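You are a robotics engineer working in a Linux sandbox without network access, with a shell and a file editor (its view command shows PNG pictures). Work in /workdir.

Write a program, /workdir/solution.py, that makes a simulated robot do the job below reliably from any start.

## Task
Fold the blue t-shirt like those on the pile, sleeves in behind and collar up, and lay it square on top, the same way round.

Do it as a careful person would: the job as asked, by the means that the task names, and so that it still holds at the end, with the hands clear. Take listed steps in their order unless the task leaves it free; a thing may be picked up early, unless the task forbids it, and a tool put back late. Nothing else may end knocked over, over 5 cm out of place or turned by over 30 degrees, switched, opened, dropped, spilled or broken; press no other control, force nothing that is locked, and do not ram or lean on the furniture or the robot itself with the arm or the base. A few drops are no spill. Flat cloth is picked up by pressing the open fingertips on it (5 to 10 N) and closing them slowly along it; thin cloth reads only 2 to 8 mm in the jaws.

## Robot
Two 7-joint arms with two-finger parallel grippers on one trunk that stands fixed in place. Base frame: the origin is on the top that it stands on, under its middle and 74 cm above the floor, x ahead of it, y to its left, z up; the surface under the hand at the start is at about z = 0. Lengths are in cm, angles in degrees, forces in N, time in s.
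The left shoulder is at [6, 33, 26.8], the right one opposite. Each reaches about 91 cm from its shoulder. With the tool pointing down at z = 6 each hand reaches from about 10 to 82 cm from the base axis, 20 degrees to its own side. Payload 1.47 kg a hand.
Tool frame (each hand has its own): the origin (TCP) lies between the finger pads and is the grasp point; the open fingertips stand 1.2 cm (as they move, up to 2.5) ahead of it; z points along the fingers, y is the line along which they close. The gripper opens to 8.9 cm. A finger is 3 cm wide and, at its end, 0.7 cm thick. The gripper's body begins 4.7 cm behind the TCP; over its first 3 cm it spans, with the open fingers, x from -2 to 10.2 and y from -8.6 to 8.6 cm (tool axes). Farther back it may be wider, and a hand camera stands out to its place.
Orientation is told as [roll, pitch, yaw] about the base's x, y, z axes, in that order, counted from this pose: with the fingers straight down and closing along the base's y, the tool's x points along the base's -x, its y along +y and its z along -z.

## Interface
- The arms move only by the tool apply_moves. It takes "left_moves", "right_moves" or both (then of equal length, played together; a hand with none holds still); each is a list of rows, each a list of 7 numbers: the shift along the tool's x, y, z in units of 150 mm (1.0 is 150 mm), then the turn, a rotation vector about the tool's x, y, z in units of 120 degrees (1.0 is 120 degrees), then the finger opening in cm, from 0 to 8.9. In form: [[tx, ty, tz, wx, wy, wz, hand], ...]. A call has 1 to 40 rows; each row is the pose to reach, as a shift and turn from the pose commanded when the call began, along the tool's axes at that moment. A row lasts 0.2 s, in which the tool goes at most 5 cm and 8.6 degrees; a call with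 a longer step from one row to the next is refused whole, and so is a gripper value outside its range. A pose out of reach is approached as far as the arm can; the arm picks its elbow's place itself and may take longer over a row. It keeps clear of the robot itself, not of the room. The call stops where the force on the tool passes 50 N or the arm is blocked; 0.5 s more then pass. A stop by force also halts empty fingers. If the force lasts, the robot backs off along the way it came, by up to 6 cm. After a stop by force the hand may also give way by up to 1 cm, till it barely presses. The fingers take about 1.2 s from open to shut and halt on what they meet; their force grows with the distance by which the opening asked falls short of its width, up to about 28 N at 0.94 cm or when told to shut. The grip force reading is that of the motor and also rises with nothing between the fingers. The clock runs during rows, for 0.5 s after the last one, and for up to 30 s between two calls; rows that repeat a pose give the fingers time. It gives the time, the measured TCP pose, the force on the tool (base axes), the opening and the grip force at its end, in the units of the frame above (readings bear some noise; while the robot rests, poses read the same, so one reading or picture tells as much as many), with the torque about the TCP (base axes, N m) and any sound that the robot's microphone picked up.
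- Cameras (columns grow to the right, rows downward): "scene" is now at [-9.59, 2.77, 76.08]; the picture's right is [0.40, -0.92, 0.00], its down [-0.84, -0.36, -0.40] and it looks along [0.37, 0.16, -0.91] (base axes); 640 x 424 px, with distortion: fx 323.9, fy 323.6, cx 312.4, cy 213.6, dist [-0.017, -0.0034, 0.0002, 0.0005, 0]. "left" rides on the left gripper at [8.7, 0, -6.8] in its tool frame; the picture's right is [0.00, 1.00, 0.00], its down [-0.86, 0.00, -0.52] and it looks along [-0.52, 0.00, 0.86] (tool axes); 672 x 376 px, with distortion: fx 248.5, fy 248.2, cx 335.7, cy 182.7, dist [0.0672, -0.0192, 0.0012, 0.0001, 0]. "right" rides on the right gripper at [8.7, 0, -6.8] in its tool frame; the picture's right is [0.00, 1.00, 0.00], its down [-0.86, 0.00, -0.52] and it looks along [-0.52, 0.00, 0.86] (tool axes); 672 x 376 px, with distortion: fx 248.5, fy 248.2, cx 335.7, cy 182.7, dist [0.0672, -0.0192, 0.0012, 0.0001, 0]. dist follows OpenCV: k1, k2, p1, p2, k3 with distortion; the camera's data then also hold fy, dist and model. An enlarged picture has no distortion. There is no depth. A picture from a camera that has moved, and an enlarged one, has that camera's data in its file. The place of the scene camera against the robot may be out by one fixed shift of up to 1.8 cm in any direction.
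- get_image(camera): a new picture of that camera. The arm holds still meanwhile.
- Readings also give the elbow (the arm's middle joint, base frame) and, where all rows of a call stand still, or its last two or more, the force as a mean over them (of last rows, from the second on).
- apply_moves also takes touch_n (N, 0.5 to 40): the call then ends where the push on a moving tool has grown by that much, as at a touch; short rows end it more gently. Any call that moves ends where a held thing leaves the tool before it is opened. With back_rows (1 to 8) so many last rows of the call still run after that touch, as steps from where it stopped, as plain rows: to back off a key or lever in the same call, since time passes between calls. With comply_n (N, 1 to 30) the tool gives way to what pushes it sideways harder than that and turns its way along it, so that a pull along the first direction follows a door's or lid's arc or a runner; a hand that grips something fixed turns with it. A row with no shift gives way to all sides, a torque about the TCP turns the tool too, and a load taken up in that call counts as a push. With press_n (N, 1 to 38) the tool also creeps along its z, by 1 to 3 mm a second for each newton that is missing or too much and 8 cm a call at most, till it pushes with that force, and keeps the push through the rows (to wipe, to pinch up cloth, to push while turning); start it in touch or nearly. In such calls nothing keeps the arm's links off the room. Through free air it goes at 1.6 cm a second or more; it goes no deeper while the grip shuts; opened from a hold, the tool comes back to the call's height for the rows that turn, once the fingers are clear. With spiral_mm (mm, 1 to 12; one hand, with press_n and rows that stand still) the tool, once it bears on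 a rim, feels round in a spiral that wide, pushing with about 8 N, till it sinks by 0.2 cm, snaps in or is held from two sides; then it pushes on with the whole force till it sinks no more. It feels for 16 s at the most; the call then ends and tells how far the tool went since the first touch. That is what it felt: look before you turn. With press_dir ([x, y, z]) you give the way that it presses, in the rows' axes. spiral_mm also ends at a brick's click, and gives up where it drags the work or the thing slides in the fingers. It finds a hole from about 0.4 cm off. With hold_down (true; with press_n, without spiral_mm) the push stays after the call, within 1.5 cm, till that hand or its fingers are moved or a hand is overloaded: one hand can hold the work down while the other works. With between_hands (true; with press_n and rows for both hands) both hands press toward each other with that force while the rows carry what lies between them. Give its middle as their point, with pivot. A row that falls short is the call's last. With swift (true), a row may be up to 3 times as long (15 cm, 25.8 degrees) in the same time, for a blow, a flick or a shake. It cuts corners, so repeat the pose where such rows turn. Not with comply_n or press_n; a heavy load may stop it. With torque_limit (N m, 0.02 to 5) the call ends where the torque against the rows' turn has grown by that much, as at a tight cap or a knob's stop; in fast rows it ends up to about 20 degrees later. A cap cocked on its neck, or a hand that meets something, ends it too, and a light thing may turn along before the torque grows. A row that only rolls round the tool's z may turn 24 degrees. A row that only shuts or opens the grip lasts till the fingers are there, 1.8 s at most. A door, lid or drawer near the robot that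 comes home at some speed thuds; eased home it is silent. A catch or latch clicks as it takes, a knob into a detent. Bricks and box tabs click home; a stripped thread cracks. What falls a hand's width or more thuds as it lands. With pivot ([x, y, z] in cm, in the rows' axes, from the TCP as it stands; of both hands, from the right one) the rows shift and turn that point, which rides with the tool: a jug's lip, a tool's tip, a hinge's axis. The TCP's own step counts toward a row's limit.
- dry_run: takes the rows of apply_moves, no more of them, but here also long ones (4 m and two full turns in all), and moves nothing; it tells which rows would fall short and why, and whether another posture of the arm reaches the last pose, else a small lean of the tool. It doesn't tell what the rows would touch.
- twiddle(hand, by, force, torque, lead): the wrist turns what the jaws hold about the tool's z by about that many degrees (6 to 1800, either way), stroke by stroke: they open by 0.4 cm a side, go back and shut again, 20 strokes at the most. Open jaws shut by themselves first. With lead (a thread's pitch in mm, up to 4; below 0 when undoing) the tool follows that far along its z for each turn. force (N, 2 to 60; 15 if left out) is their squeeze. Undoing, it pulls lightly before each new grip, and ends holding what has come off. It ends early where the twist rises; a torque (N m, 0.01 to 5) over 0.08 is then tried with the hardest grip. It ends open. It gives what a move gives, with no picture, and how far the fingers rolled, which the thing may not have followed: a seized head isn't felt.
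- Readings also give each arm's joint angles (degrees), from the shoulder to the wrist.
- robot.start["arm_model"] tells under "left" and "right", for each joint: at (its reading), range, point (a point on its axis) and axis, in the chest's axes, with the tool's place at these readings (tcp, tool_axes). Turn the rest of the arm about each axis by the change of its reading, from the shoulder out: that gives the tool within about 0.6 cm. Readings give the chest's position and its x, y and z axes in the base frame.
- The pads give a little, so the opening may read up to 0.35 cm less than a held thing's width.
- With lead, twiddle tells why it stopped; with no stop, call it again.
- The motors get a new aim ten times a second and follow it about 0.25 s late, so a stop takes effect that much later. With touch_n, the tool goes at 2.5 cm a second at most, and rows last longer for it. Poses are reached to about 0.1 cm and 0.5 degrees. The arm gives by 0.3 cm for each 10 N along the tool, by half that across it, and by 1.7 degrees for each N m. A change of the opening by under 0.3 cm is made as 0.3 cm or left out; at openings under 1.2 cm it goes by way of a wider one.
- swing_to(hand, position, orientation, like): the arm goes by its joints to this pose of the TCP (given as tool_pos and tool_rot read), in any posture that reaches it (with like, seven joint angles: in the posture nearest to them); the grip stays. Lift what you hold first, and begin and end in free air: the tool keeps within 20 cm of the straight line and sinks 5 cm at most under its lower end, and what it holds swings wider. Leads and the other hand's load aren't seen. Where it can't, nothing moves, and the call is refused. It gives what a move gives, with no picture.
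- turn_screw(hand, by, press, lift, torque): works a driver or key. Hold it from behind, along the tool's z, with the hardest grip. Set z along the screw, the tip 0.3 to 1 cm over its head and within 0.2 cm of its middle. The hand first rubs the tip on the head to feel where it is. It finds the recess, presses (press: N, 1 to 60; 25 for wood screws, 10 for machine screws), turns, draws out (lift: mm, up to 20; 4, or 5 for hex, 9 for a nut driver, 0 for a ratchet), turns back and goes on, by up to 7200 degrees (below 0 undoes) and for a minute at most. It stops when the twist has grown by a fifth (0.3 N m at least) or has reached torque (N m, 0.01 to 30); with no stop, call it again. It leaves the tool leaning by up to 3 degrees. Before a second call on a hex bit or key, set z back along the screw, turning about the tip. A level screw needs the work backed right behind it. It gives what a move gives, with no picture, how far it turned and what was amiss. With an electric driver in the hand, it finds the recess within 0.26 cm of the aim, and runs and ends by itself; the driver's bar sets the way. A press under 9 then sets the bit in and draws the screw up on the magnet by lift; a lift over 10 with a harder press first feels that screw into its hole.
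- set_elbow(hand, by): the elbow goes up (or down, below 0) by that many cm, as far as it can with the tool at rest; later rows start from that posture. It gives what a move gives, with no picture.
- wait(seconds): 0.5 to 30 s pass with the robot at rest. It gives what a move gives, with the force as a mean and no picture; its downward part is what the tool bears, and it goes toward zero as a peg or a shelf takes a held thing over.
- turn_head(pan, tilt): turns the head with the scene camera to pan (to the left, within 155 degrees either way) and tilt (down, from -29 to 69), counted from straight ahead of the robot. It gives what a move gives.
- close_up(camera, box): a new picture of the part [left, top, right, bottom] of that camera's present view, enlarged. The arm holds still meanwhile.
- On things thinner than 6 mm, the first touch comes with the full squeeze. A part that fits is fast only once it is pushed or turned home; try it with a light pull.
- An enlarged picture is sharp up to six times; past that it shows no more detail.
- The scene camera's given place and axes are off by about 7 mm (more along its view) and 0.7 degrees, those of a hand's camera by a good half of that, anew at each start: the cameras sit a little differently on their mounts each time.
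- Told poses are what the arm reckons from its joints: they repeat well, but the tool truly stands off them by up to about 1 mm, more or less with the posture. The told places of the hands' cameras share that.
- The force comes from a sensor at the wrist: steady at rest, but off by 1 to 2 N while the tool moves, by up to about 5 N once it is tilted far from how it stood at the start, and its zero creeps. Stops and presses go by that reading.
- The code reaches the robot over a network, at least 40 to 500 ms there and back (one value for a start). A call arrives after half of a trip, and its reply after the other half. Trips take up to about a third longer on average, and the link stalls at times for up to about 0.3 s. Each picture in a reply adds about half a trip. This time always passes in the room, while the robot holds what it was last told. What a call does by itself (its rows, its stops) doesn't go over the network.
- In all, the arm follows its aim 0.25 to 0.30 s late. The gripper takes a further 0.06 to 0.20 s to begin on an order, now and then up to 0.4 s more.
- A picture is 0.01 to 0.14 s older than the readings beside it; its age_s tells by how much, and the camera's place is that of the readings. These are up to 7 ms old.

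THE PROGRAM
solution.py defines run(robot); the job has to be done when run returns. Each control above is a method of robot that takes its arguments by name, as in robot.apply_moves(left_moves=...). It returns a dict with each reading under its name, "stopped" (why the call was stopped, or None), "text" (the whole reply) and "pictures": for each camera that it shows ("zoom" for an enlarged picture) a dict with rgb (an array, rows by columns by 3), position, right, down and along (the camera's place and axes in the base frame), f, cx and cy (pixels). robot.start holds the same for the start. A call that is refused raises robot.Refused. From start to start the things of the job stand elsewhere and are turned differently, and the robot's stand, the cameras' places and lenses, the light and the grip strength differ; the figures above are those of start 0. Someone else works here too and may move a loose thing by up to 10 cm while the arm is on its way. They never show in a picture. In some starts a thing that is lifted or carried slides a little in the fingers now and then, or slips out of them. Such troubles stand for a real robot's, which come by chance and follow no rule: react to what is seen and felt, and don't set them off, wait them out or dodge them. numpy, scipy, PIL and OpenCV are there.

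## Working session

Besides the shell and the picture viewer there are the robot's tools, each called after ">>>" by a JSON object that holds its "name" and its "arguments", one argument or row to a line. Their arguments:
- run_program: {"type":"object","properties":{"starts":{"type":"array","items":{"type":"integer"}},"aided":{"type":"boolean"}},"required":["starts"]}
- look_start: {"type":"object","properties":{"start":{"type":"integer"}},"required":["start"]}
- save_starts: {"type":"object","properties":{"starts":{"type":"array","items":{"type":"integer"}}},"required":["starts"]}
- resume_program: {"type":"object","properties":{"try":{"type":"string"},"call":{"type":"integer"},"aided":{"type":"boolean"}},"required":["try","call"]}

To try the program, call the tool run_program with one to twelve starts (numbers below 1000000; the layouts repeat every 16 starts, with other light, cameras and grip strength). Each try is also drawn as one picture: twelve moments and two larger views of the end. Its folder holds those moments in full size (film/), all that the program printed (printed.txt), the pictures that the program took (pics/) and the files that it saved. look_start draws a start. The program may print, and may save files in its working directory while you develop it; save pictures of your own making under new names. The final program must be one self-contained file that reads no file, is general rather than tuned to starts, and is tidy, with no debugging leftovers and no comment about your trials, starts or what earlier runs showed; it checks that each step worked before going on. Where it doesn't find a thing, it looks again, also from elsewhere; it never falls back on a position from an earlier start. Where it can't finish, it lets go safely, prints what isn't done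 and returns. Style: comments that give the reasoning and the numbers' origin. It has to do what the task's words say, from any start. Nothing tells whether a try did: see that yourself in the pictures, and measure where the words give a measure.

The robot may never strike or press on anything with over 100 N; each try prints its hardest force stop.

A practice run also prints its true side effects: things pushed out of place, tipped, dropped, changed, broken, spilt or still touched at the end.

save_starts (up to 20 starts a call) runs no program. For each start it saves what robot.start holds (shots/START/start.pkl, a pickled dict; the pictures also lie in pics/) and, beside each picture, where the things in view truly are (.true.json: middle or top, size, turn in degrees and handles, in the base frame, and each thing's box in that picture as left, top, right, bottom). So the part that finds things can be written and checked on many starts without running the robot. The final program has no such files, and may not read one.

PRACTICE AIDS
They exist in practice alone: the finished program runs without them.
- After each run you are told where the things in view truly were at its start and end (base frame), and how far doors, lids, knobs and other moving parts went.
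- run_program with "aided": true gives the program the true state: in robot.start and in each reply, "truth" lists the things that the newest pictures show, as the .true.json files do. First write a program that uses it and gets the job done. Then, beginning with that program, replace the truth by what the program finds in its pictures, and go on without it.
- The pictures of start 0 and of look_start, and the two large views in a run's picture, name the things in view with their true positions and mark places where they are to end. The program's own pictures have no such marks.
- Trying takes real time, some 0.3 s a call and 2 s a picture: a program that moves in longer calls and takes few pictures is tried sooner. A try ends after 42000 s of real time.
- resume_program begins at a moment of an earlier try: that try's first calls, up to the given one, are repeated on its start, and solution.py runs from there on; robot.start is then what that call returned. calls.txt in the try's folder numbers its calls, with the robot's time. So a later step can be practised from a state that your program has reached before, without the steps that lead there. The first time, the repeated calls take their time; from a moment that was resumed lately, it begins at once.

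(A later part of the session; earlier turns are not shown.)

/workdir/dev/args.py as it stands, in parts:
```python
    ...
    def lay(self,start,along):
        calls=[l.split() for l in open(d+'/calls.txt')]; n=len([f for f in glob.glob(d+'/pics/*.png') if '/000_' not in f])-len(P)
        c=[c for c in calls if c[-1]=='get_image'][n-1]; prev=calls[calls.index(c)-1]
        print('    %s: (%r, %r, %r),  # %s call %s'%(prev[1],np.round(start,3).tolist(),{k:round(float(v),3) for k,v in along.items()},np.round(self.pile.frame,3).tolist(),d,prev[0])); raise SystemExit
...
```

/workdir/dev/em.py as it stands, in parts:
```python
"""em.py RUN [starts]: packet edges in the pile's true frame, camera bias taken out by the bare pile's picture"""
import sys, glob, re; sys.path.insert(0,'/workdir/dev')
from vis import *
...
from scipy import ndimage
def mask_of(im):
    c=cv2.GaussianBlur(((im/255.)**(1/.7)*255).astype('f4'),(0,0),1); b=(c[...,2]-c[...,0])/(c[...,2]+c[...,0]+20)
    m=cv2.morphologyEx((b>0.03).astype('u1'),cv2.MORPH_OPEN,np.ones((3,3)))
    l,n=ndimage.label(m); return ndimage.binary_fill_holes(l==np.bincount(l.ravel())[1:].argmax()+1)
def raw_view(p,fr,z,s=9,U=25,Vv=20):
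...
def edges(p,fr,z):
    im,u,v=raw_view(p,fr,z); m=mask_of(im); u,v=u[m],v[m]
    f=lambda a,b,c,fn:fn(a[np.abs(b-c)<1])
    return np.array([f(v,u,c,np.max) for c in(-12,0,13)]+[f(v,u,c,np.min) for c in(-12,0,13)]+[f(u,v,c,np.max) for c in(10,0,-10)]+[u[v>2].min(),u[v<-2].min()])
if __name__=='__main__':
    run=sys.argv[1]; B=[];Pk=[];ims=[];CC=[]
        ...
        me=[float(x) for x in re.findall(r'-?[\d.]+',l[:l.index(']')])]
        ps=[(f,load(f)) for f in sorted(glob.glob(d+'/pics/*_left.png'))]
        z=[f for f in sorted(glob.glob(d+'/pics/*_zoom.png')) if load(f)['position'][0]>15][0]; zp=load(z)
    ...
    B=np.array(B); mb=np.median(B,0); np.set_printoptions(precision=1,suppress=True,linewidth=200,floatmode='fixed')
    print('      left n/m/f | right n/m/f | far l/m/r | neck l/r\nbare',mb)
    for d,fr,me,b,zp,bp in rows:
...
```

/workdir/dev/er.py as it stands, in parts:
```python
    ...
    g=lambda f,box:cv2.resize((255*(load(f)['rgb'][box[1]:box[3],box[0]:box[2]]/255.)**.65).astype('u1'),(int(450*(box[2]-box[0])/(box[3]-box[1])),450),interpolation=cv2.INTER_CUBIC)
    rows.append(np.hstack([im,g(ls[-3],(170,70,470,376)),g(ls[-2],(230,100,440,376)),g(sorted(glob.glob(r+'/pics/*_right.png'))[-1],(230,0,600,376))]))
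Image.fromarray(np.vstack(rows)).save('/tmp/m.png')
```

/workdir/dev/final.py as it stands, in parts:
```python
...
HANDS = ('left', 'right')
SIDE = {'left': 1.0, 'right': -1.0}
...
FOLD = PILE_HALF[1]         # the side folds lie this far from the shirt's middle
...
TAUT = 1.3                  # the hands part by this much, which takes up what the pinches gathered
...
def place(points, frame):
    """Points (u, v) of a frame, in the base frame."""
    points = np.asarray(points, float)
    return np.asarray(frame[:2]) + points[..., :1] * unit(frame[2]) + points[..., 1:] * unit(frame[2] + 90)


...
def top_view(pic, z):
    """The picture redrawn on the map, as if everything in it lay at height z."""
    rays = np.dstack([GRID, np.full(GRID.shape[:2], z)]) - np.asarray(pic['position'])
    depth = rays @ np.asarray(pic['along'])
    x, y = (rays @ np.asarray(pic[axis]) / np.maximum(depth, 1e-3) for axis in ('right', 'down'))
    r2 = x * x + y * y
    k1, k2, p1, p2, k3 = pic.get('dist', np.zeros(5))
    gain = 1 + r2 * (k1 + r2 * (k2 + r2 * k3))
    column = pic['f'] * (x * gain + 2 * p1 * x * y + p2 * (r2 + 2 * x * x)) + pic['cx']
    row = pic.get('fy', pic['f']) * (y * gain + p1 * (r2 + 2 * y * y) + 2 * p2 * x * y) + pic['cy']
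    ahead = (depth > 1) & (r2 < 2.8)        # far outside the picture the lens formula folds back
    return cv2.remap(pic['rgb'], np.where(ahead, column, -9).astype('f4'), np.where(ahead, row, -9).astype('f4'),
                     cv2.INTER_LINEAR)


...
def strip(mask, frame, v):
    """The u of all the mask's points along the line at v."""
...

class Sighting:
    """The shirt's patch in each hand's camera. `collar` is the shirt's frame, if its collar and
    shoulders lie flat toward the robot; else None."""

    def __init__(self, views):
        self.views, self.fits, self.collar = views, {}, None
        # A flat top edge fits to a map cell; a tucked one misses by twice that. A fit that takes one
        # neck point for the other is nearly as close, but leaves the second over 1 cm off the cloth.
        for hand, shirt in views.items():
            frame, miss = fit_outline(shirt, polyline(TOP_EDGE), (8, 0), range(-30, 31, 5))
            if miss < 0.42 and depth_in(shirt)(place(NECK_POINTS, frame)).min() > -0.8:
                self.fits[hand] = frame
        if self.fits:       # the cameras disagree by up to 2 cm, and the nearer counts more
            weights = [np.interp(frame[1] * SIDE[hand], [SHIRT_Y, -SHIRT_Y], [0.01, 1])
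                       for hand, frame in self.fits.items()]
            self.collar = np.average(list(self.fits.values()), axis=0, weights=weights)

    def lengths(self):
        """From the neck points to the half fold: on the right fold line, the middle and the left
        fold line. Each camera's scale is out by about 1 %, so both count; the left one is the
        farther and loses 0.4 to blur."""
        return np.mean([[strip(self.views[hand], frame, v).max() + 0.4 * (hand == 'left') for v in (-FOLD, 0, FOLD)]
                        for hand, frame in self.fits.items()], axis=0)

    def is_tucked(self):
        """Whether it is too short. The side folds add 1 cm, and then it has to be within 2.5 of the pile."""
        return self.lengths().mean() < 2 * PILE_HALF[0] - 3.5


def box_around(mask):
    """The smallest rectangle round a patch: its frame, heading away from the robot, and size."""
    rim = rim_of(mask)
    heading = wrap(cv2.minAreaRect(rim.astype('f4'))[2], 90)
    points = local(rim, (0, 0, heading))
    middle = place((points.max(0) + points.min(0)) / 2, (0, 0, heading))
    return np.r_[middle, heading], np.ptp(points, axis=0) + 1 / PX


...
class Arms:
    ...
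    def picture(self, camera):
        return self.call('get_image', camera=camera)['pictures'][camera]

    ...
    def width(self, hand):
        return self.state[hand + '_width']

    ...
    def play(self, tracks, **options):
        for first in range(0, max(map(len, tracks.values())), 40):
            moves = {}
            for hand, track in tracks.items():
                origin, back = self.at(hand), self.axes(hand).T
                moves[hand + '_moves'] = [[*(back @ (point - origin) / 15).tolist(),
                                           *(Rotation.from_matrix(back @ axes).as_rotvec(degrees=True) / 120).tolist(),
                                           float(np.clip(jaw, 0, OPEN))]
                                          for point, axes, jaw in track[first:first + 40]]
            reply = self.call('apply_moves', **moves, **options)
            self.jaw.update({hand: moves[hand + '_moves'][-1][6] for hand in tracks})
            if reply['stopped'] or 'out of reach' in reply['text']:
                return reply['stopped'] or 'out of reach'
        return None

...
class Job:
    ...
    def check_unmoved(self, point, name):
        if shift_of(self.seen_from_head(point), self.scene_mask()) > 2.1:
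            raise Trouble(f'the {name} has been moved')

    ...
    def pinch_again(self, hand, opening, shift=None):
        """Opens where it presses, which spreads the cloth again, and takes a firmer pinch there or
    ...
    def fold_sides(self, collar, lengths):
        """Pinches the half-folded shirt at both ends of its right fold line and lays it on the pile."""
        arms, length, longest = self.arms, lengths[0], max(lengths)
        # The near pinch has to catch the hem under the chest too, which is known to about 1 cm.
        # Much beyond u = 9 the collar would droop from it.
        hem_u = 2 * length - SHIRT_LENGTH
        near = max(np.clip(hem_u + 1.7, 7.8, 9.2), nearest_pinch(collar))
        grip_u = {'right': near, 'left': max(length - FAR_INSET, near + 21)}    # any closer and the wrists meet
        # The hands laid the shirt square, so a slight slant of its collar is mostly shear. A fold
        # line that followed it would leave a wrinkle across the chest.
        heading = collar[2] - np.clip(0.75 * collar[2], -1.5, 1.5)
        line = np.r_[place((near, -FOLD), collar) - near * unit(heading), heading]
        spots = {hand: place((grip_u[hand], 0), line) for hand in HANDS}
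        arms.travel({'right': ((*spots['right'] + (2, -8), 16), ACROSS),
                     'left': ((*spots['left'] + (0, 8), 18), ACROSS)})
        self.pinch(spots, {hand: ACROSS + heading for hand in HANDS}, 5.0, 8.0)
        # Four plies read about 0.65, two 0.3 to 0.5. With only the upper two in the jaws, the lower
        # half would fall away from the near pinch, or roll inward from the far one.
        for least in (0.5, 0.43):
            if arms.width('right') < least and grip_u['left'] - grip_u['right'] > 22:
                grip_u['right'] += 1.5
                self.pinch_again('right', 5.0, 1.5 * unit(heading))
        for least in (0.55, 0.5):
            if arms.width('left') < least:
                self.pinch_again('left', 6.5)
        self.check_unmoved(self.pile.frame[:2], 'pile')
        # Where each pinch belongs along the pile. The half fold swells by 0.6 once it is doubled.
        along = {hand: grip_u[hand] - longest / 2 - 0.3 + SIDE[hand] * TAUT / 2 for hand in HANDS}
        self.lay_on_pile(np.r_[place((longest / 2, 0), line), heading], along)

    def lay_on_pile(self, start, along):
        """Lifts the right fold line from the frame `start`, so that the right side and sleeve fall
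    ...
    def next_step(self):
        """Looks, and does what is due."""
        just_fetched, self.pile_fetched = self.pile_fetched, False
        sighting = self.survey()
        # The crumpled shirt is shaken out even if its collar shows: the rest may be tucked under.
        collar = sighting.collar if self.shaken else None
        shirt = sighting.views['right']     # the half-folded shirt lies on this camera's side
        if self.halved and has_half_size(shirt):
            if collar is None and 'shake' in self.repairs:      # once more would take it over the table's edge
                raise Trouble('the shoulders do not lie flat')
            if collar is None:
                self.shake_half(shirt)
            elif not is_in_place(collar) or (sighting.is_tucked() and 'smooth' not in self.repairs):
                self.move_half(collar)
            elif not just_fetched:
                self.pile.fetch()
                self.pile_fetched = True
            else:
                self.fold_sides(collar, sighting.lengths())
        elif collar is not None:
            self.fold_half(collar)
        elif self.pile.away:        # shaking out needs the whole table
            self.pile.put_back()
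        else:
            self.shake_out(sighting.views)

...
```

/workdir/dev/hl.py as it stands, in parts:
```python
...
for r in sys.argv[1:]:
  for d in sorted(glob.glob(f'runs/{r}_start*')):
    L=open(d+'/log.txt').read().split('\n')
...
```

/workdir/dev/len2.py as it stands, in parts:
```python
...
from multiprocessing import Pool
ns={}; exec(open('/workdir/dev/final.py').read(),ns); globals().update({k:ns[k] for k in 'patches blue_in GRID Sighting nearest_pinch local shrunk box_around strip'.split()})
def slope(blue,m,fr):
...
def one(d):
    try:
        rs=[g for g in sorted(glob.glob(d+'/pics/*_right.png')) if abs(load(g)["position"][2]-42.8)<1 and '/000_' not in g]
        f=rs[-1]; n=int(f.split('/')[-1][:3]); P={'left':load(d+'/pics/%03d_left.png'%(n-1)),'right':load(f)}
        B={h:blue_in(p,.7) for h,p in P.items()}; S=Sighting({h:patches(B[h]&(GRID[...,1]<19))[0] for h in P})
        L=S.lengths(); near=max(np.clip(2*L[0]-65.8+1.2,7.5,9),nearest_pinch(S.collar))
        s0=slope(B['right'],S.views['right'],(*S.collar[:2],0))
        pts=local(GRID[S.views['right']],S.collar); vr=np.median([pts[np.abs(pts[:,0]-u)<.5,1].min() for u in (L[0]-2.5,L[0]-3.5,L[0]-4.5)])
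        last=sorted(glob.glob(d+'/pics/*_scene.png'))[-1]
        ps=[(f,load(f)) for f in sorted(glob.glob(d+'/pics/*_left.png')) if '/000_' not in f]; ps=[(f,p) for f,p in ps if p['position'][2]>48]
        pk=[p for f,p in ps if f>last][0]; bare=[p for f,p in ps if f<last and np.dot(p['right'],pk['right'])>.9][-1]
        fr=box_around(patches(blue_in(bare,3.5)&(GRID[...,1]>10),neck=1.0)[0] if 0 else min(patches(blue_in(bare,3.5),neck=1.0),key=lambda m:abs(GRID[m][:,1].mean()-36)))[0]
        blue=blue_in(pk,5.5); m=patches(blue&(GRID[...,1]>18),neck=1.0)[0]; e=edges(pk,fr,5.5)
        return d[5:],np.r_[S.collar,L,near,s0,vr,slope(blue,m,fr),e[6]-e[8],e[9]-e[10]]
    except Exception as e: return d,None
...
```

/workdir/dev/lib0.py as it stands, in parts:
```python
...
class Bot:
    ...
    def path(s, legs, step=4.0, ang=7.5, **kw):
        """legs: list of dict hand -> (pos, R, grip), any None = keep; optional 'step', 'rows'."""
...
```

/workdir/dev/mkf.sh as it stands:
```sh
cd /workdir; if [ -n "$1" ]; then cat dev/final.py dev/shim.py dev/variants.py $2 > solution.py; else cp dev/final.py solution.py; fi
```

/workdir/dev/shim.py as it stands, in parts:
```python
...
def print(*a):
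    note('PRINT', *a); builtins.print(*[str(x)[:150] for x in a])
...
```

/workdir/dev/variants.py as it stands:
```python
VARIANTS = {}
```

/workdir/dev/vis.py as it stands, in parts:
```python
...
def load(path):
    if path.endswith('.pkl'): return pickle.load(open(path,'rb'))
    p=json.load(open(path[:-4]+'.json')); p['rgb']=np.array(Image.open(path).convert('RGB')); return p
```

View /tmp/m.png

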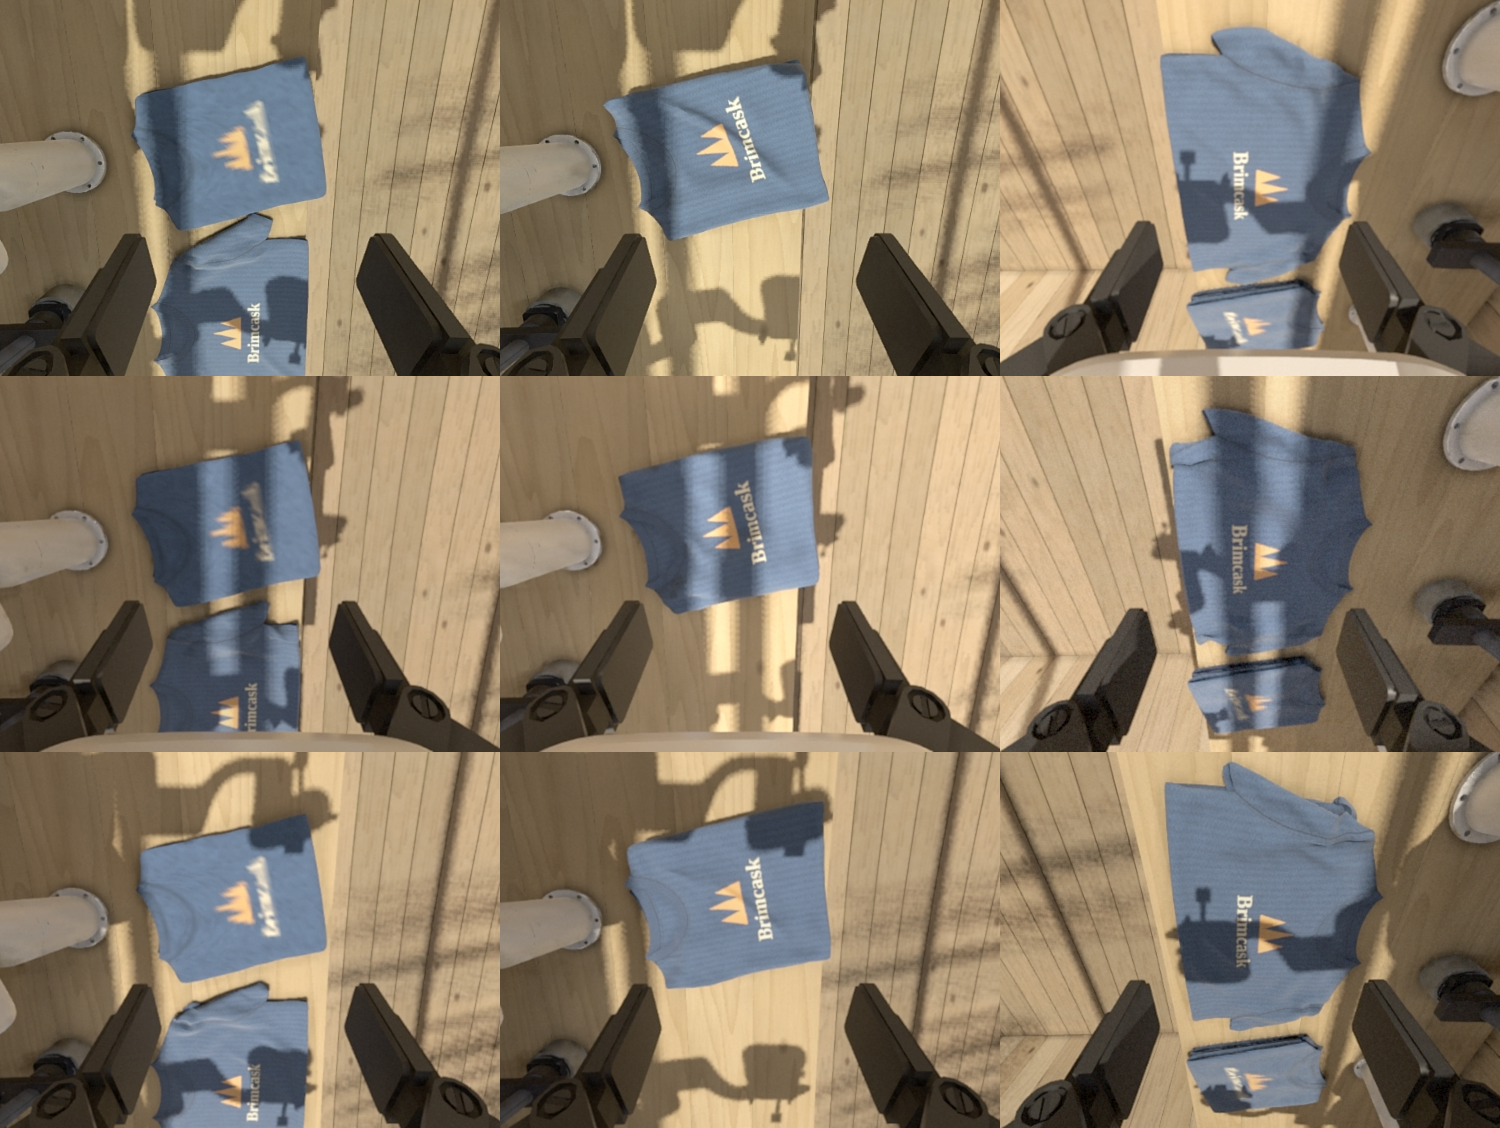

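```bash
cd /workdir && python3 - <<'E'
s=open('dev/em.py').read()
s=s.replace("""    l,n=ndimage.label(m); return ndimage.binary_fill_holes(l==np.bincount(l.ravel())[1:].argmax()+1)""",
"""    m=ndimage.binary_fill_holes(m); k=cv2.getStructuringElement(cv2.MORPH_ELLIPSE,(41,41))
    l,n=ndimage.label(cv2.erode(m.astype('u1'),k)); core=(l==np.bincount(l.ravel())[1:].argmax()+1)
    if bare: m=m&(cv2.dilate(core.astype('u1'),np.ones((47,47),'u1'))>0)|m&(np.arange(m.shape[0])[:,None]>340)&(np.abs(np.arange(m.shape[1])-180)<100)
    l,n=ndimage.label(m); return ndimage.binary_fill_holes(l==np.bincount(l.ravel())[1:].argmax()+1)""").replace("def mask_of(im):","def mask_of(im,bare=False):").replace("m=mask_of(im); u,v","m=mask_of(im,z<4); u,v")
open('dev/em.py','w').write(s)
E
cat > dev/sl.py <<'E'
"""sl.py RUN...: what the last survey saw against the packet's slants"""
import sys, glob; sys.path.insert(0,'/workdir/dev')
from vis import *
from em import edges
from multiprocessing import Pool
ns={}; exec(open('/workdir/dev/final.py').read(),ns)
def box(p,z):
    blue=ns['blue_in'](p,z); c=np.array(p['position'][:2])
    f=ns['patches'](blue&(ns['GRID'][...,1]>c[1]-36),neck=1.0); f.sort(key=lambda m:np.linalg.norm(ns['GRID'][m].mean(0)-c))
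    return ns['box_around'](f[0])[0]
def centred(p,z):
    fr=box(p,z); fr[:2]-=0.45*ns['unit'](fr[2])
    for _ in range(2):
        b=edges(p,fr,z-0.3); dv=np.mean(b[:6]); du=(np.mean(b[6:9])-17.7+np.mean(b[9:])+17.4)/2
        fr[:2]=ns['place']((du,dv),fr)
    return fr,b
def one(d):
  try:
    last=sorted(glob.glob(d+'/pics/*_scene.png'))[-1]
    L=[(f,load(f)) for f in sorted(glob.glob(d+'/pics/*_left.png')) if '/000_' not in f]; ps=[(f,p) for f,p in L if p['position'][2]>48]
    pk=[p for f,p in ps if f>last][0]; bare=[p for f,p in ps if f<last and np.dot(p['right'],pk['right'])>.9][-1]
    fr,b=centred(bare,3.5); e=edges(pk,fr,5.5)
    rf=sorted(glob.glob(d+'/pics/*_right.png'))[-1]; lp=[p for f,p in L if f<rf][-1]
    beside=ns['local'](ns['GRID'],fr)[...,1]<-16.5
    S=ns['Sighting']({h:ns['patches'](ns['blue_in'](p,0.7)&beside)[0] for h,p in (('left',lp),('right',load(rf)))})
    calls=''.join({'apply_moves':'m','get_image':'I'}.get(l.split()[3],'s') for l in open(d+'/calls.txt'))
    k=calls.rindex('IIImmI')+6; extra=calls[k:].index('I')-3
    return d,S.collar,S.lengths(),e,extra,fr
  except Exception as x: return d,None,None,None,None,None
if __name__=='__main__':
    np.set_printoptions(precision=1,suppress=True,linewidth=200,floatmode='fixed')
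    ds=[d for r in sys.argv[1:] for d in sorted(glob.glob(f'runs/{r}_start*'))]
    out=Pool(4).map(one,ds); import pickle; pickle.dump(out,open('/tmp/sl.pkl','wb'))
    for d,c,l,e,x,fr in out:
        if c is None: print(d,'-'); continue
        print(d[5:],'collar',c,'len r/m/l',l,'x%d'%x,'| far l/m/r',e[6:9],'neck',e[9:],'slant far %.1f neck %.1f'%(np.degrees((e[6]-e[8])/20),np.degrees((e[9]-e[10])/14.6)),'sides',e[:6])
E
python3 dev/sl.py 052 055 062
```

```text
052_start166 collar [ 19.8 -10.3  -0.7] len r/m/l [35.9 35.9 35.5] x0 | far l/m/r [18.2 17.6 17.6] neck [-18.4 -18.6] slant far 1.6 neck 0.9 sides [ 14.8  14.3  13.7 -13.8 -13.7 -14.2]
runs/052_start167 -
052_start168 collar [18.1 -9.3 -0.5] len r/m/l [36.3 36.5 36.0] x0 | far l/m/r [19.8 18.4 18.6] neck [-17.7 -17.2] slant far 3.5 neck -2.2 sides [ 14.2  13.7  13.4 -14.2 -14.1 -14.2]
052_start169 collar [18.5 -9.5 -0.6] len r/m/l [36.4 36.3 35.4] x0 | far l/m/r [19.4 19.8 18.4] neck [-18.1 -18.3] slant far 2.9 neck 0.9 sides [ 14.1  13.7  12.7 -13.9 -13.6 -13.8]
052_start170 collar [19.6 -9.8 -1.1] len r/m/l [37.1 37.3 36.5] x0 | far l/m/r [17.4 17.4 17.1] neck [-18.8 -18.7] slant far 1.0 neck -0.4 sides [ 14.3  14.1  13.5 -14.4 -14.2 -14.3]
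052_start171 collar [ 20.6 -10.1  -2.3] len r/m/l [36.8 37.4 37.0] x0 | far l/m/r [17.2 16.9 16.9] neck [-18.2 -18.2] slant far 0.6 neck 0.0 sides [ 13.6  13.5  12.9 -13.7 -13.7 -13.6]
052_start172 collar [18.6 -9.3 -0.3] len r/m/l [36.2 36.5 36.2] x0 | far l/m/r [18.9 18.1 17.5] neck [-18.3 -18.4] slant far 4.1 neck 0.4 sides [ 14.6  14.4  13.8 -14.6 -14.5 -14.5]
052_start173 collar [20.1 -9.2 -0.5] len r/m/l [35.8 36.1 35.8] x0 | far l/m/r [18.8 18.9 17.9] neck [-18.4 -17.8] slant far 2.5 neck -2.2 sides [ 13.4  13.2  12.5 -13.9 -13.6 -13.9]
052_start174 collar [18.8 -9.5 -1.2] len r/m/l [35.5 36.0 35.7] x0 | far l/m/r [18.9 17.9 17.1] neck [-17.7 -17.9] slant far 5.4 neck 0.9 sides [ 14.1  13.7  13.3 -13.9 -13.7 -13.6]
052_start175 collar [20.1 -9.8 -0.6] len r/m/l [35.9 36.2 35.6] x0 | far l/m/r [19.4 18.5 18.1] neck [-18.3 -17.8] slant far 3.8 neck -1.7 sides [ 13.8  14.1  13.5 -13.8 -13.4 -13.5]
052_start176 collar [18.3 -9.7 -1.4] len r/m/l [35.9 36.4 36.0] x0 | far l/m/r [19.2 18.3 17.7] neck [-18.1 -17.8] slant far 4.1 neck -0.9 sides [ 14.2  13.8  13.5 -14.2 -14.1 -14.2]
052_start177 collar [ 18.6 -10.2  -0.2] len r/m/l [35.4 36.5 36.5] x0 | far l/m/r [19.2 18.7 17.9] neck [-17.8 -16.9] slant far 3.5 neck -3.5 sides [ 13.2  13.4  13.6 -14.7 -13.8 -13.7]
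055_start167 collar [ 20.5 -10.2  -0.4] len r/m/l [34.6 35.5 35.4] x0 | far l/m/r [18.2 17.1 16.6] neck [-18.3 -18.1] slant far 4.5 neck -0.9 sides [ 13.9  13.7  13.2 -14.4 -13.9 -14.2]
055_start171 collar [19.3 -9.8 -2.2] len r/m/l [36.0 36.4 35.9] x0 | far l/m/r [17.4 17.4 17.6] neck [-18.4 -18.1] slant far -0.6 neck -1.3 sides [ 13.4  13.5  12.9 -13.9 -13.6 -14.1]
055_start178 collar [20.5 -9.1 -1.8] len r/m/l [35.4 35.7 35.4] x0 | far l/m/r [17.5 17.1 16.8] neck [-17.9 -18.2] slant far 1.9 neck 0.9 sides [ 13.8  13.8  13.3 -14.1 -13.8 -13.6]
055_start179 collar [ 20.2 -10.0  -0.3] len r/m/l [34.4 35.1 35.2] x0 | far l/m/r [19.3 17.9 16.9] neck [-17.9 -17.4] slant far 6.7 neck -2.2 sides [ 13.7  13.6  13.4 -14.2 -14.1 -13.9]
055_start180 collar [ 18.7 -10.3  -0.4] len r/m/l [35.9 36.8 36.5] x0 | far l/m/r [18.9 18.8 18.3] neck [-17.6 -17.5] slant far 1.9 neck -0.4 sides [ 13.5  13.8  13.6 -14.1 -14.2 -14.2]
055_start181 collar [ 18.4 -10.0  -0.1] len r/m/l [35.1 35.8 35.5] x0 | far l/m/r [18.7 17.8 17.5] neck [-18.2 -17.6] slant far 3.5 neck -2.2 sides [ 13.3  13.4  13.5 -13.9 -13.7 -13.5]
055_start182 collar [17.8 -9.2  0.2] len r/m/l [36.1 37.0 37.0] x0 | far l/m/r [20.4 19.6 18.1] neck [-18.4 -18.2] slant far 6.7 neck -0.9 sides [ 14.1  13.9  13.3 -14.9 -14.2 -14.5]
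055_start183 collar [ 19.4 -10.6  -0.1] len r/m/l [35.2 35.7 35.5] x0 | far l/m/r [17.7 17.3 17.2] neck [-18.4 -18.4] slant far 1.6 neck 0.0 sides [ 14.5  14.3  13.3 -14.2 -13.7 -14.1]
055_start184 collar [19.3 -9.6 -0.9] len r/m/l [35.8 36.0 35.9] x3 | far l/m/r [18.4 17.9 17.7] neck [-18.2 -17.7] slant far 1.9 neck -1.7 sides [ 14.1  13.9  13.5 -14.3 -13.6 -14.2]
055_start185 collar [18.2 -9.7 -0.1] len r/m/l [36.2 36.9 37.1] x3 | far l/m/r [20.1 18.7 17.8] neck [-18.1 -18.3] slant far 6.4 neck 0.9 sides [ 14.5  14.6  14.4 -13.8 -13.6 -14.7]
055_start186 collar [19.8 -9.4 -1.1] len r/m/l [36.8 36.7 36.1] x0 | far l/m/r [16.9 17.1 16.9] neck [-18.2 -18.4] slant far 0.0 neck 0.9 sides [ 13.7  13.2  12.6 -14.2 -14.1 -14.6]
055_start187 collar [17.1 -9.5 -0.1] len r/m/l [36.7 36.7 36.5] x0 | far l/m/r [18.9 18.3 18.2] neck [-18.5 -18.3] slant far 2.2 neck -0.9 sides [ 14.2  13.9  13.7 -14.3 -13.7 -13.8]
062_start188 collar [18.4 -9.2 -1.2] len r/m/l [36.9 37.1 36.6] x0 | far l/m/r [18.4 17.8 18.1] neck [-18.4 -18.1] slant far 1.0 neck -1.3 sides [ 14.4  14.5  13.6 -14.4 -14.1 -14.4]
062_start189 collar [ 18.9 -10.1  -0.5] len r/m/l [36.0 35.9 35.3] x4 | far l/m/r [19.7 18.6 18.1] neck [-17.5 -17.3] slant far 4.8 neck -0.9 sides [ 13.7  13.3  12.8 -14.3 -13.9 -14.5]
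062_start190 collar [18.2 -9.8 -0.5] len r/m/l [35.0 35.9 35.8] x0 | far l/m/r [19.5 18.1 17.2] neck [-18.3 -18.1] slant far 6.7 neck -0.9 sides [ 14.3  14.3  13.8 -14.3 -14.6 -14.4]
062_start191 collar [18.2 -9.4 -1.5] len r/m/l [36.7 36.7 36.1] x0 | far l/m/r [19.2 18.5 18.2] neck [-17.6 -17.9] slant far 2.9 neck 1.3 sides [ 13.8  13.8  13.6 -13.9 -13.9 -14.2]
062_start192 collar [20.0 -9.5  0.3] len r/m/l [34.7 34.9 34.9] x0 | far l/m/r [17.7 17.4 16.9] neck [-18.5 -17.8] slant far 2.2 neck -2.6 sides [ 14.6  14.3  14.4 -13.7 -13.5 -13.8]
062_start193 collar [20.3 -9.7 -1.2] len r/m/l [35.9 35.6 35.2] x0 | far l/m/r [17.4 17.7 18.3] neck [-18.7 -18.3] slant far -2.5 neck -1.7 sides [ 13.9  14.3  13.6 -14.6 -13.5 -13.6]
062_start194 collar [ 19.8 -10.0   0.5] len r/m/l [33.9 34.5 34.5] x3 | far l/m/r [19.2 17.9 17.2] neck [-16.9 -16.4] slant far 5.7 neck -2.2 sides [ 13.6  14.1  13.6 -14.2 -13.7 -14.4]
062_start195 collar [19.6 -9.0 -0.7] len r/m/l [36.3 36.4 36.2] x0 | far l/m/r [17.9 17.2 17.4] neck [-18.8 -18.3] slant far 1.6 neck -2.2 sides [ 14.1  14.1  13.6 -14.8 -14.2 -14.3]
062_start196 collar [18.4 -9.4  0.1] len r/m/l [36.4 36.4 35.9] x0 | far l/m/r [18.3 17.5 17.2] neck [-18.9 -18.7] slant far 3.2 neck -0.9 sides [ 14.8  14.3  13.1 -14.3 -14.3 -14.7]
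062_start197 collar [17.6 -9.1 -0.8] len r/m/l [36.9 37.2 37.0] x0 | far l/m/r [19.8 19.1 18.3] neck [-18.1 -17.9] slant far 4.5 neck -0.4 sides [ 14.3  13.9  14.3 -14.5 -14.1 -14.4]
062_start198 collar [ 18.3 -10.4  -1.7] len r/m/l [36.6 37.0 36.3] x3 | far l/m/r [20.5 19.2 18.5] neck [-16.6 -17.5] slant far 5.7 neck 3.5 sides [ 14.9  15.1  14.5 -13.6 -13.7 -14.1]
062_start199 collar [19.1 -9.5  0.3] len r/m/l [36.5 36.8 36.9] x0 | far l/m/r [18.3 17.9 17.7] neck [-18.8 -18.5] slant far 1.6 neck -1.3 sides [ 13.8  13.9  13.7 -14.3 -13.7 -13.8]
```

```bash
cd /workdir && sed -i 's/return d,S.collar,S.lengths(),e,extra,fr/return d,S.collar,S.lengths(),e,extra,(fr,S.fits,{h:[ns["strip"](S.views[h],f,v).max() for v in (-14.3,0,14.3)] for h,f in S.fits.items()})/' dev/sl.py && python3 dev/sl.py 040 041 042 052 055 062 > /tmp/sl.txt; cat > /tmp/r.py <<'E'
import pickle,numpy as np
np.set_printoptions(precision=2,suppress=True,linewidth=200)
R=[]
for d,c,l,e,x,m in pickle.load(open('/tmp/sl.pkl','rb')):
    if c is None or len(m[1])<2: continue
    run=int(d[5:8]); s=int(d.split('start')[1])
    if s in (141,147,158,169) : continue
    used=np.array(m[2]['right']) if run<55 else l
    fl,fr=m[1]['left'],m[1]['right']
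    neck=e[9:].mean()+used.max()/2; far=e[6:9].mean()-used.max()/2
    R.append((run,s,neck,far,e[6]-used.max()/2,fl[0]-fr[0],fl[2]-fr[2],float(x==3),c[0]-19,c[2],used.max()-36,used[2]-used[0],np.mean(m[2]['left'])-np.mean(m[2]['right']),e[6]-e[8],e[9]-e[10],e[6]))
R=np.array(R); N=['dx(l-r)','dhead','repinch','cx','chead','longest','l-r len','dlen']
print(len(R),'mean',R[:,2:].mean(0),'\nsd',R[:,2:].std(0))
for k,nm in ((2,'neck'),(3,'far'),(4,'farleft'),(13,'farslant'),(14,'neckslant')):
    y=R[:,k]; print(nm,'sd %.2f'%y.std(),'corr',dict(zip(N,[round(np.corrcoef(y,R[:,5+i])[0,1],2) for i in range(8)])))
    X=np.c_[np.ones(len(R)),R[:,5:13]]; b=np.linalg.lstsq(X,y,rcond=None)[0]; res=y-X@b
    se=np.sqrt(np.diag(np.linalg.inv(X.T@X))*res.var()*len(y)/(len(y)-9)); print('   b',b,'\n   se',se,'res %.2f'%res.std())
for run in (40,41,42,52,55,62): print(run,R[R[:,0]==run][:,[2,3,4,13,14]].mean(0))
print(R[R[:,0]==62])
E
python3 /tmp/r.py
```

```text
48 mean [ 0.13 -0.11  0.36 -0.13 -0.01  0.06 -0.1  -0.58  0.45  0.09 -0.3   0.88 -0.25 18.58] 
sd [0.48 0.63 0.88 0.69 0.5  0.24 1.   0.67 0.7  0.5  0.62 0.7  0.3  0.85]
neck sd 0.48 corr {'dx(l-r)': np.float64(0.59), 'dhead': np.float64(0.15), 'repinch': np.float64(0.12), 'cx': np.float64(-0.33), 'chead': np.float64(-0.17), 'longest': np.float64(0.55), 'l-r len': np.float64(0.26), 'dlen': np.float64(-0.64)}
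   b [-0.06  0.26  0.06  0.36 -0.04 -0.06  0.25  0.12 -0.16] 
   se [0.08 0.08 0.1  0.21 0.06 0.1  0.09 0.12 0.11] res 0.29
far sd 0.63 corr {'dx(l-r)': np.float64(0.41), 'dhead': np.float64(-0.19), 'repinch': np.float64(0.2), 'cx': np.float64(-0.39), 'chead': np.float64(0.38), 'longest': np.float64(-0.32), 'l-r len': np.float64(0.28), 'dlen': np.float64(0.19)}
   b [ 0.13  0.53  0.01  0.57 -0.28 -0.08 -0.41  0.28  0.46] 
   se [0.09 0.1  0.12 0.25 0.07 0.11 0.1  0.14 0.13] res 0.34
farleft sd 0.88 corr {'dx(l-r)': np.float64(0.35), 'dhead': np.float64(-0.14), 'repinch': np.float64(0.26), 'cx': np.float64(-0.4), 'chead': np.float64(0.43), 'longest': np.float64(-0.28), 'l-r len': np.float64(0.45), 'dlen': np.float64(0.12)}
   b [ 0.63  0.57  0.13  0.85 -0.4  -0.06 -0.49  0.66  0.56] 
   se [0.13 0.14 0.18 0.36 0.1  0.16 0.15 0.2  0.18] res 0.49
farslant sd 0.70 corr {'dx(l-r)': np.float64(0.14), 'dhead': np.float64(0.02), 'repinch': np.float64(0.28), 'cx': np.float64(-0.28), 'chead': np.float64(0.43), 'longest': np.float64(-0.11), 'l-r len': np.float64(0.64), 'dlen': np.float64(-0.06)}
   b [ 0.94  0.09  0.24  0.48 -0.19  0.09 -0.13  0.77  0.17] 
   se [0.13 0.14 0.17 0.35 0.1  0.16 0.15 0.19 0.18] res 0.48
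neckslant sd 0.30 corr {'dx(l-r)': np.float64(-0.36), 'dhead': np.float64(-0.0), 'repinch': np.float64(-0.01), 'cx': np.float64(-0.19), 'chead': np.float64(-0.12), 'longest': np.float64(0.28), 'l-r len': np.float64(-0.18), 'dlen': np.float64(0.01)}
   b [-0.36 -0.25  0.01  0.02 -0.09 -0.02  0.07 -0.1  -0.1 ] 
   se [0.06 0.07 0.09 0.18 0.05 0.08 0.08 0.1  0.09] res 0.24
40 [ 0.02 -0.34  0.07  0.75 -0.16]
41 [ 0.42 -0.04  0.41  0.79 -0.25]
42 [ 0.23 -0.03  0.34  0.73 -0.32]
52 [ 0.26 -0.08  0.45  1.01 -0.33]
55 [ 0.08 -0.13  0.39  1.   -0.12]
62 [-0.19 -0.07  0.46  0.93 -0.33]
[[ 62.   190.    -0.24   0.31   1.57   1.05  -0.55   0.    -0.77  -0.48  -0.15   0.76  -0.87   2.33  -0.22  19.5 ]
 [ 62.   191.     0.55   0.28   0.84  -0.45  -0.15   0.    -0.83  -1.46   0.65  -0.51  -0.63   1.     0.33  19.17]
 [ 62.   192.    -0.7   -0.12   0.26  -0.51  -1.32   0.     1.     0.34  -1.07   0.13   0.02   0.78  -0.67  17.72]
 [ 62.   193.    -0.57  -0.14  -0.54  -0.65  -0.11   0.     1.32  -1.19  -0.13  -0.62   1.4   -0.89  -0.44  17.39]
 [ 62.   194.     0.61   0.82   1.89  -0.12  -0.12   1.     0.84   0.54  -1.45   0.62  -0.72   2.    -0.56  19.17]
 [ 62.   195.    -0.35  -0.7   -0.26  -0.43   0.02   0.     0.64  -0.71   0.4   -0.1    0.18   0.56  -0.56  17.94]
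 [ 62.   196.    -0.64  -0.55   0.08  -1.38  -0.     0.    -0.56   0.11   0.39  -0.44   0.88   1.11  -0.22  18.28]
 [ 62.   199.    -0.21  -0.47  -0.18  -0.51   0.04   0.     0.11   0.27   0.91   0.39  -0.49   0.56  -0.33  18.28]]
```

```bash
cd /workdir && python3 - <<'E'
s=open('dev/sl.py').read()
s=s.replace("for h,f in S.fits.items()})","for h,f in S.fits.items()},{h:[ns['strip'](w,S.collar,v).max() for v in (-14.3,0,14.3)] for h,w in S.views.items()})")
open('dev/sl.py','w').write(s)
E
python3 dev/sl.py 040 041 042 052 055 062 > /tmp/sl.txt; cat > /tmp/r.py <<'E'
import pickle,numpy as np
np.set_printoptions(precision=2,suppress=True,linewidth=200)
R=[]
for d,c,l,e,x,m in pickle.load(open('/tmp/sl.pkl','rb')):
    if c is None: continue
    run=int(d[5:8]); s=int(d.split('start')[1])
    used=np.array(m[2]['right']) if run<55 else l
    if 'right' not in m[2]: print('no right',d); continue
    F={h:np.array(v) for h,v in m[3].items()}
    shift=np.mean((F['left']+0.4+F['right'])/2-l)
    centre=(e[9:].mean()+e[6:9].mean())/2 + (used.max()-l.max())/2     # as if the newest lengths had been used
    bad=s in (141,147,158,169)
    print(d[5:],len(m[1]),'x%d'%x,'dfar',F['left']-F['right'],'shift %.2f centre %.2f'%(shift,centre),'far %.1f'%e[6],'PLEAT' if bad else '') if abs(shift)>0.5 or bad or x or len(m[1])<2 else 0
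    if not bad: R.append((centre,shift,x==3,c[0]-19,len(m[1]),e[6]-e[8],l[2]-l[0],c[2],np.mean(F['left']-F['right']),run))
R=np.array(R,float); print(len(R),R.mean(0),R.std(0))
for cols in ([1],[1,2],[1,2,3]):
    X=np.c_[np.ones(len(R)),R[:,cols]]; y=R[:,0]; b=np.linalg.lstsq(X,y,rcond=None)[0]; res=y-X@b
    print(cols,b,'se',np.sqrt(np.diag(np.linalg.inv(X.T@X))*res.var()),'sd %.2f -> %.2f'%(y.std(),res.std()))
for k in (1,2):
    Q=R[R[:,4]==k]; print(k,len(Q),np.polyfit(Q[:,1],Q[:,0],1),Q.mean(0))
E
python3 /tmp/r.py
```

```text
040_start121 2 x0 dfar [-1.75 -1.75 -1.5 ] shift -1.00 centre -0.54 far 18.5 
040_start133 1 x0 dfar [-0.25  0.    0.  ] shift 0.16 centre 0.17 far 18.2 
040_start134 1 x0 dfar [-0.5  -0.5  -0.25] shift -0.01 centre 0.11 far 17.9 
040_start137 1 x0 dfar [ 0. -0.  0.] shift 0.20 centre 0.26 far 19.2 
040_start138 2 x0 dfar [-2.   -2.03 -2.  ] shift -0.67 centre -0.69 far 17.1 
040_start140 1 x0 dfar [-1.25 -1.   -0.75] shift -0.30 centre -0.71 far 17.1 
040_start141 2 x0 dfar [-0.98 -0.5  -0.5 ] shift 0.11 centre 0.30 far 17.8 PLEAT
041_start142 1 x0 dfar [-1.25 -1.   -0.75] shift -0.30 centre -0.69 far 17.9 
041_start144 2 x0 dfar [0.24 0.5  0.5 ] shift 0.60 centre 0.87 far 19.7 
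041_start145 1 x0 dfar [-0.5  -0.25 -0.25] shift 0.03 centre -0.18 far 17.7 
041_start146 1 x0 dfar [-0.75 -0.75 -1.  ] shift -0.22 centre -0.04 far 18.7 
041_start147 1 x0 dfar [0.25 0.5  0.75] shift 0.45 centre 0.45 far 18.6 PLEAT
041_start150 2 x0 dfar [-0.25 -0.28 -0.25] shift 0.52 centre 0.91 far 19.8 
042_start155 1 x0 dfar [0.49 0.49 0.28] shift 0.41 centre -0.44 far 17.9 
042_start156 2 x0 dfar [-0.75 -1.25 -1.25] shift -0.71 centre -0.77 far 16.9 
042_start157 2 x0 dfar [-0.5 -0.5 -0.5] shift 0.51 centre 0.89 far 19.1 
042_start158 2 x0 dfar [-0.51 -0.01 -0.03] shift -0.06 centre -0.91 far 17.5 PLEAT
042_start162 1 x0 dfar [-0.48 -0.25 -0.25] shift 0.04 centre -0.31 far 17.9 
042_start164 1 x0 dfar [0.5  0.25 0.75] shift 0.45 centre 0.31 far 18.7 
052_start166 1 x0 dfar [0.24 0.25 0.25] shift 0.32 centre -0.35 far 18.2 
052_start169 2 x0 dfar [-0.24 -0.25  0.  ] shift 0.07 centre 0.49 far 19.4 PLEAT
052_start174 1 x0 dfar [-0.24 -0.01 -0.25] shift 0.12 centre 0.07 far 18.9 
055_start167 1 x0 dfar [-0.76 -0.75 -0.5 ] shift -0.14 centre -0.44 far 18.2 
055_start181 1 x0 dfar [-0.25  0.    0.25] shift 0.20 centre 0.06 far 18.7 
055_start184 2 x3 dfar [-1.27 -1.25 -1.  ] shift -0.29 centre 0.04 far 18.4 
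055_start185 2 x3 dfar [-1.5  -1.25 -1.  ] shift -0.17 centre 0.35 far 20.1 
062_start188 1 x0 dfar [ 0.   -0.25 -0.25] shift 0.12 centre -0.06 far 18.4 
062_start189 1 x4 dfar [-0.01  0.25  0.5 ] shift 0.32 centre 0.70 far 19.7 
062_start190 2 x0 dfar [0.25 0.25 0.  ] shift 0.50 centre 0.04 far 19.5 
062_start194 2 x3 dfar [-1.   -0.75 -0.75] shift -0.05 centre 0.71 far 19.2 
062_start196 2 x0 dfar [-0.5  -0.5  -0.25] shift -0.59 centre -0.59 far 18.3 
062_start197 1 x0 dfar [-0.    0.    0.01] shift 0.20 centre 0.53 far 19.8 
062_start198 1 x3 dfar [ 0.05 -0.21  0.5 ] shift 0.26 centre 1.17 far 20.5 
66 [ 0.   -0.03  0.06 -0.13  1.73  0.9   0.11 -0.55 -0.39 49.02] [0.45 0.31 0.24 0.96 0.45 0.69 0.52 0.64 0.64 8.38]
[1] [0.03 0.93] se [0.04 0.14] sd 0.45 -> 0.35
[1, 2] [-0.01  0.95  0.64] se [0.04 0.12 0.16] sd 0.45 -> 0.31
[1, 2, 3] [-0.04  0.8   0.64 -0.15] se [0.04 0.12 0.15 0.04] sd 0.45 -> 0.28
1 18 [ 1.18 -0.11] [ 0.01  0.1   0.06 -0.21  1.    0.97  0.09 -0.47 -0.19 48.39]
2 48 [0.96 0.07] [-0.   -0.08  0.06 -0.1   2.    0.88  0.12 -0.58 -0.46 49.25]
```

```bash
cd /workdir && python3 - <<'E'
s=open('dev/final.py').read()
old=s[s.index("    def lengths(self):"):s.index("    def is_tucked(self):")]
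new='''    def half_fold(self, frames):
        """The u of the half fold on the right fold line, the middle and the left fold line, as the mean
        of the cameras named in hand -> frame. The left one is the farther and loses 0.4 to blur."""
        return np.mean([[strip(self.views[hand], frame, v).max() + 0.4 * (hand == 'left') for v in (-FOLD, 0, FOLD)]
                        for hand, frame in frames.items()], axis=0)

    def lengths(self):
        """From the neck points to the half fold. Each camera's scale is out by about 1 %, so both count."""
        return self.half_fold(self.fits)

    def shared_frame(self):
        """Along the shirt both cameras are good to about 0.5 cm, so the frame is moved to where they
        together see the half fold. That shows even when a finger hides the collar from one."""
        shift = np.mean(self.half_fold(dict.fromkeys(HANDS, self.collar)) - self.lengths())
        return np.r_[place((np.clip(shift, -1, 1), 0), self.collar), self.collar[2]]

'''
s=s.replace(old,new)
s=s.replace("self.fold_sides(collar, sighting.lengths())","self.fold_sides(sighting.shared_frame(), sighting.lengths())")
old=s[s.index("        for least in (0.55, 0.5):"):s.index("        self.lay_on_pile(np.r_[place((longest / 2, 0)")]
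new='''        swell = 0.6             # what the half fold gains in length once it is doubled
        for least in (0.55, 0.5):
            if arms.width('left') < least:
                self.pinch_again('left', 6.5)
                swell = 1.6     # and more where it has been spread and gathered again
        self.check_unmoved(self.pile.frame[:2], 'pile')
        along = {hand: grip_u[hand] - (longest + swell - SIDE[hand] * TAUT) / 2 for hand in HANDS}  # the pile's u
'''
s=s.replace(old,new)
open('dev/final.py','w').write(s)
E
diff dev/final_062.py dev/final.py; awk 'length>120' dev/final.py | wc -l; sh dev/mkf.sh; timeout 500 python3 dev/replay.py 1 runs/038_start109 | tail -5; rm -f log.txt; python3 - <<'E'
import pickle,numpy as np
ns={}; exec(open('/workdir/dev/final.py').read(),ns)
out=pickle.load(open('/tmp/sl.pkl','rb'))
n=[]
for d,c,l,e,x,m in out:
    if c is None: continue
    F={h:np.array(v) for h,v in m[3].items()}; sh=np.clip(np.mean((F['left']+0.4+F['right'])/2-l),-1,1)
    c2=np.r_[ns['place']((sh,0),c),c[2]]
    n.append((ns['nearest_pinch'](c),ns['nearest_pinch'](c2),np.clip(2*l[0]-65.8+1.7,7.8,9.2)))
n=np.array(n); print(n.max(0), (n[:,1]>n[:,2]).sum(), (n[:,0]>n[:,2]).sum(), len(n))
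E
```

```text
240,243c240,242
<     def lengths(self):
<         """From the neck points to the half fold: on the right fold line, the middle and the left
<         fold line. Each camera's scale is out by about 1 %, so both count; the left one is the
<         farther and loses 0.4 to blur."""
---
>     def half_fold(self, frames):
>         """The u of the half fold on the right fold line, the middle and the left fold line, as the mean
>         of the cameras named in hand -> frame. The left one is the farther and loses 0.4 to blur."""
245c244,254
<                         for hand, frame in self.fits.items()], axis=0)
---
>                         for hand, frame in frames.items()], axis=0)
> 
>     def lengths(self):
>         """From the neck points to the half fold. Each camera's scale is out by about 1 %, so both count."""
>         return self.half_fold(self.fits)
> 
>     def shared_frame(self):
>         """Along the shirt both cameras are good to about 0.5 cm, so the frame is moved to where they
>         together see the half fold. That shows even when a finger hides the collar from one."""
>         shift = np.mean(self.half_fold(dict.fromkeys(HANDS, self.collar)) - self.lengths())
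>         return np.r_[place((np.clip(shift, -1, 1), 0), self.collar), self.collar[2]]
843a853
>         swell = 0.6             # what the half fold gains in length once it is doubled
846a857
>                 swell = 1.6     # and more where it has been spread and gathered again
848,849c859
<         # Where each pinch belongs along the pile. The half fold swells by 0.6 once it is doubled.
<         along = {hand: grip_u[hand] - longest / 2 - 0.3 + SIDE[hand] * TAUT / 2 for hand in HANDS}
---
>         along = {hand: grip_u[hand] - (longest + swell - SIDE[hand] * TAUT) / 2 for hand in HANDS}  # the pile's u
928c938
<                 self.fold_sides(collar, sighting.lengths())
---
>                 self.fold_sides(sighting.shared_frame(), sighting.lengths())
0
[] sim 134
[6.5 6.5 9.2] 0 0 70
```

```bash
cd /workdir && cp dev/final.py dev/final_063.py; md5sum solution.py dev/final.py
```

```text
6597d26de184db044296eaca5baaaa6b  solution.py
6597d26de184db044296eaca5baaaa6b  dev/final.py
```

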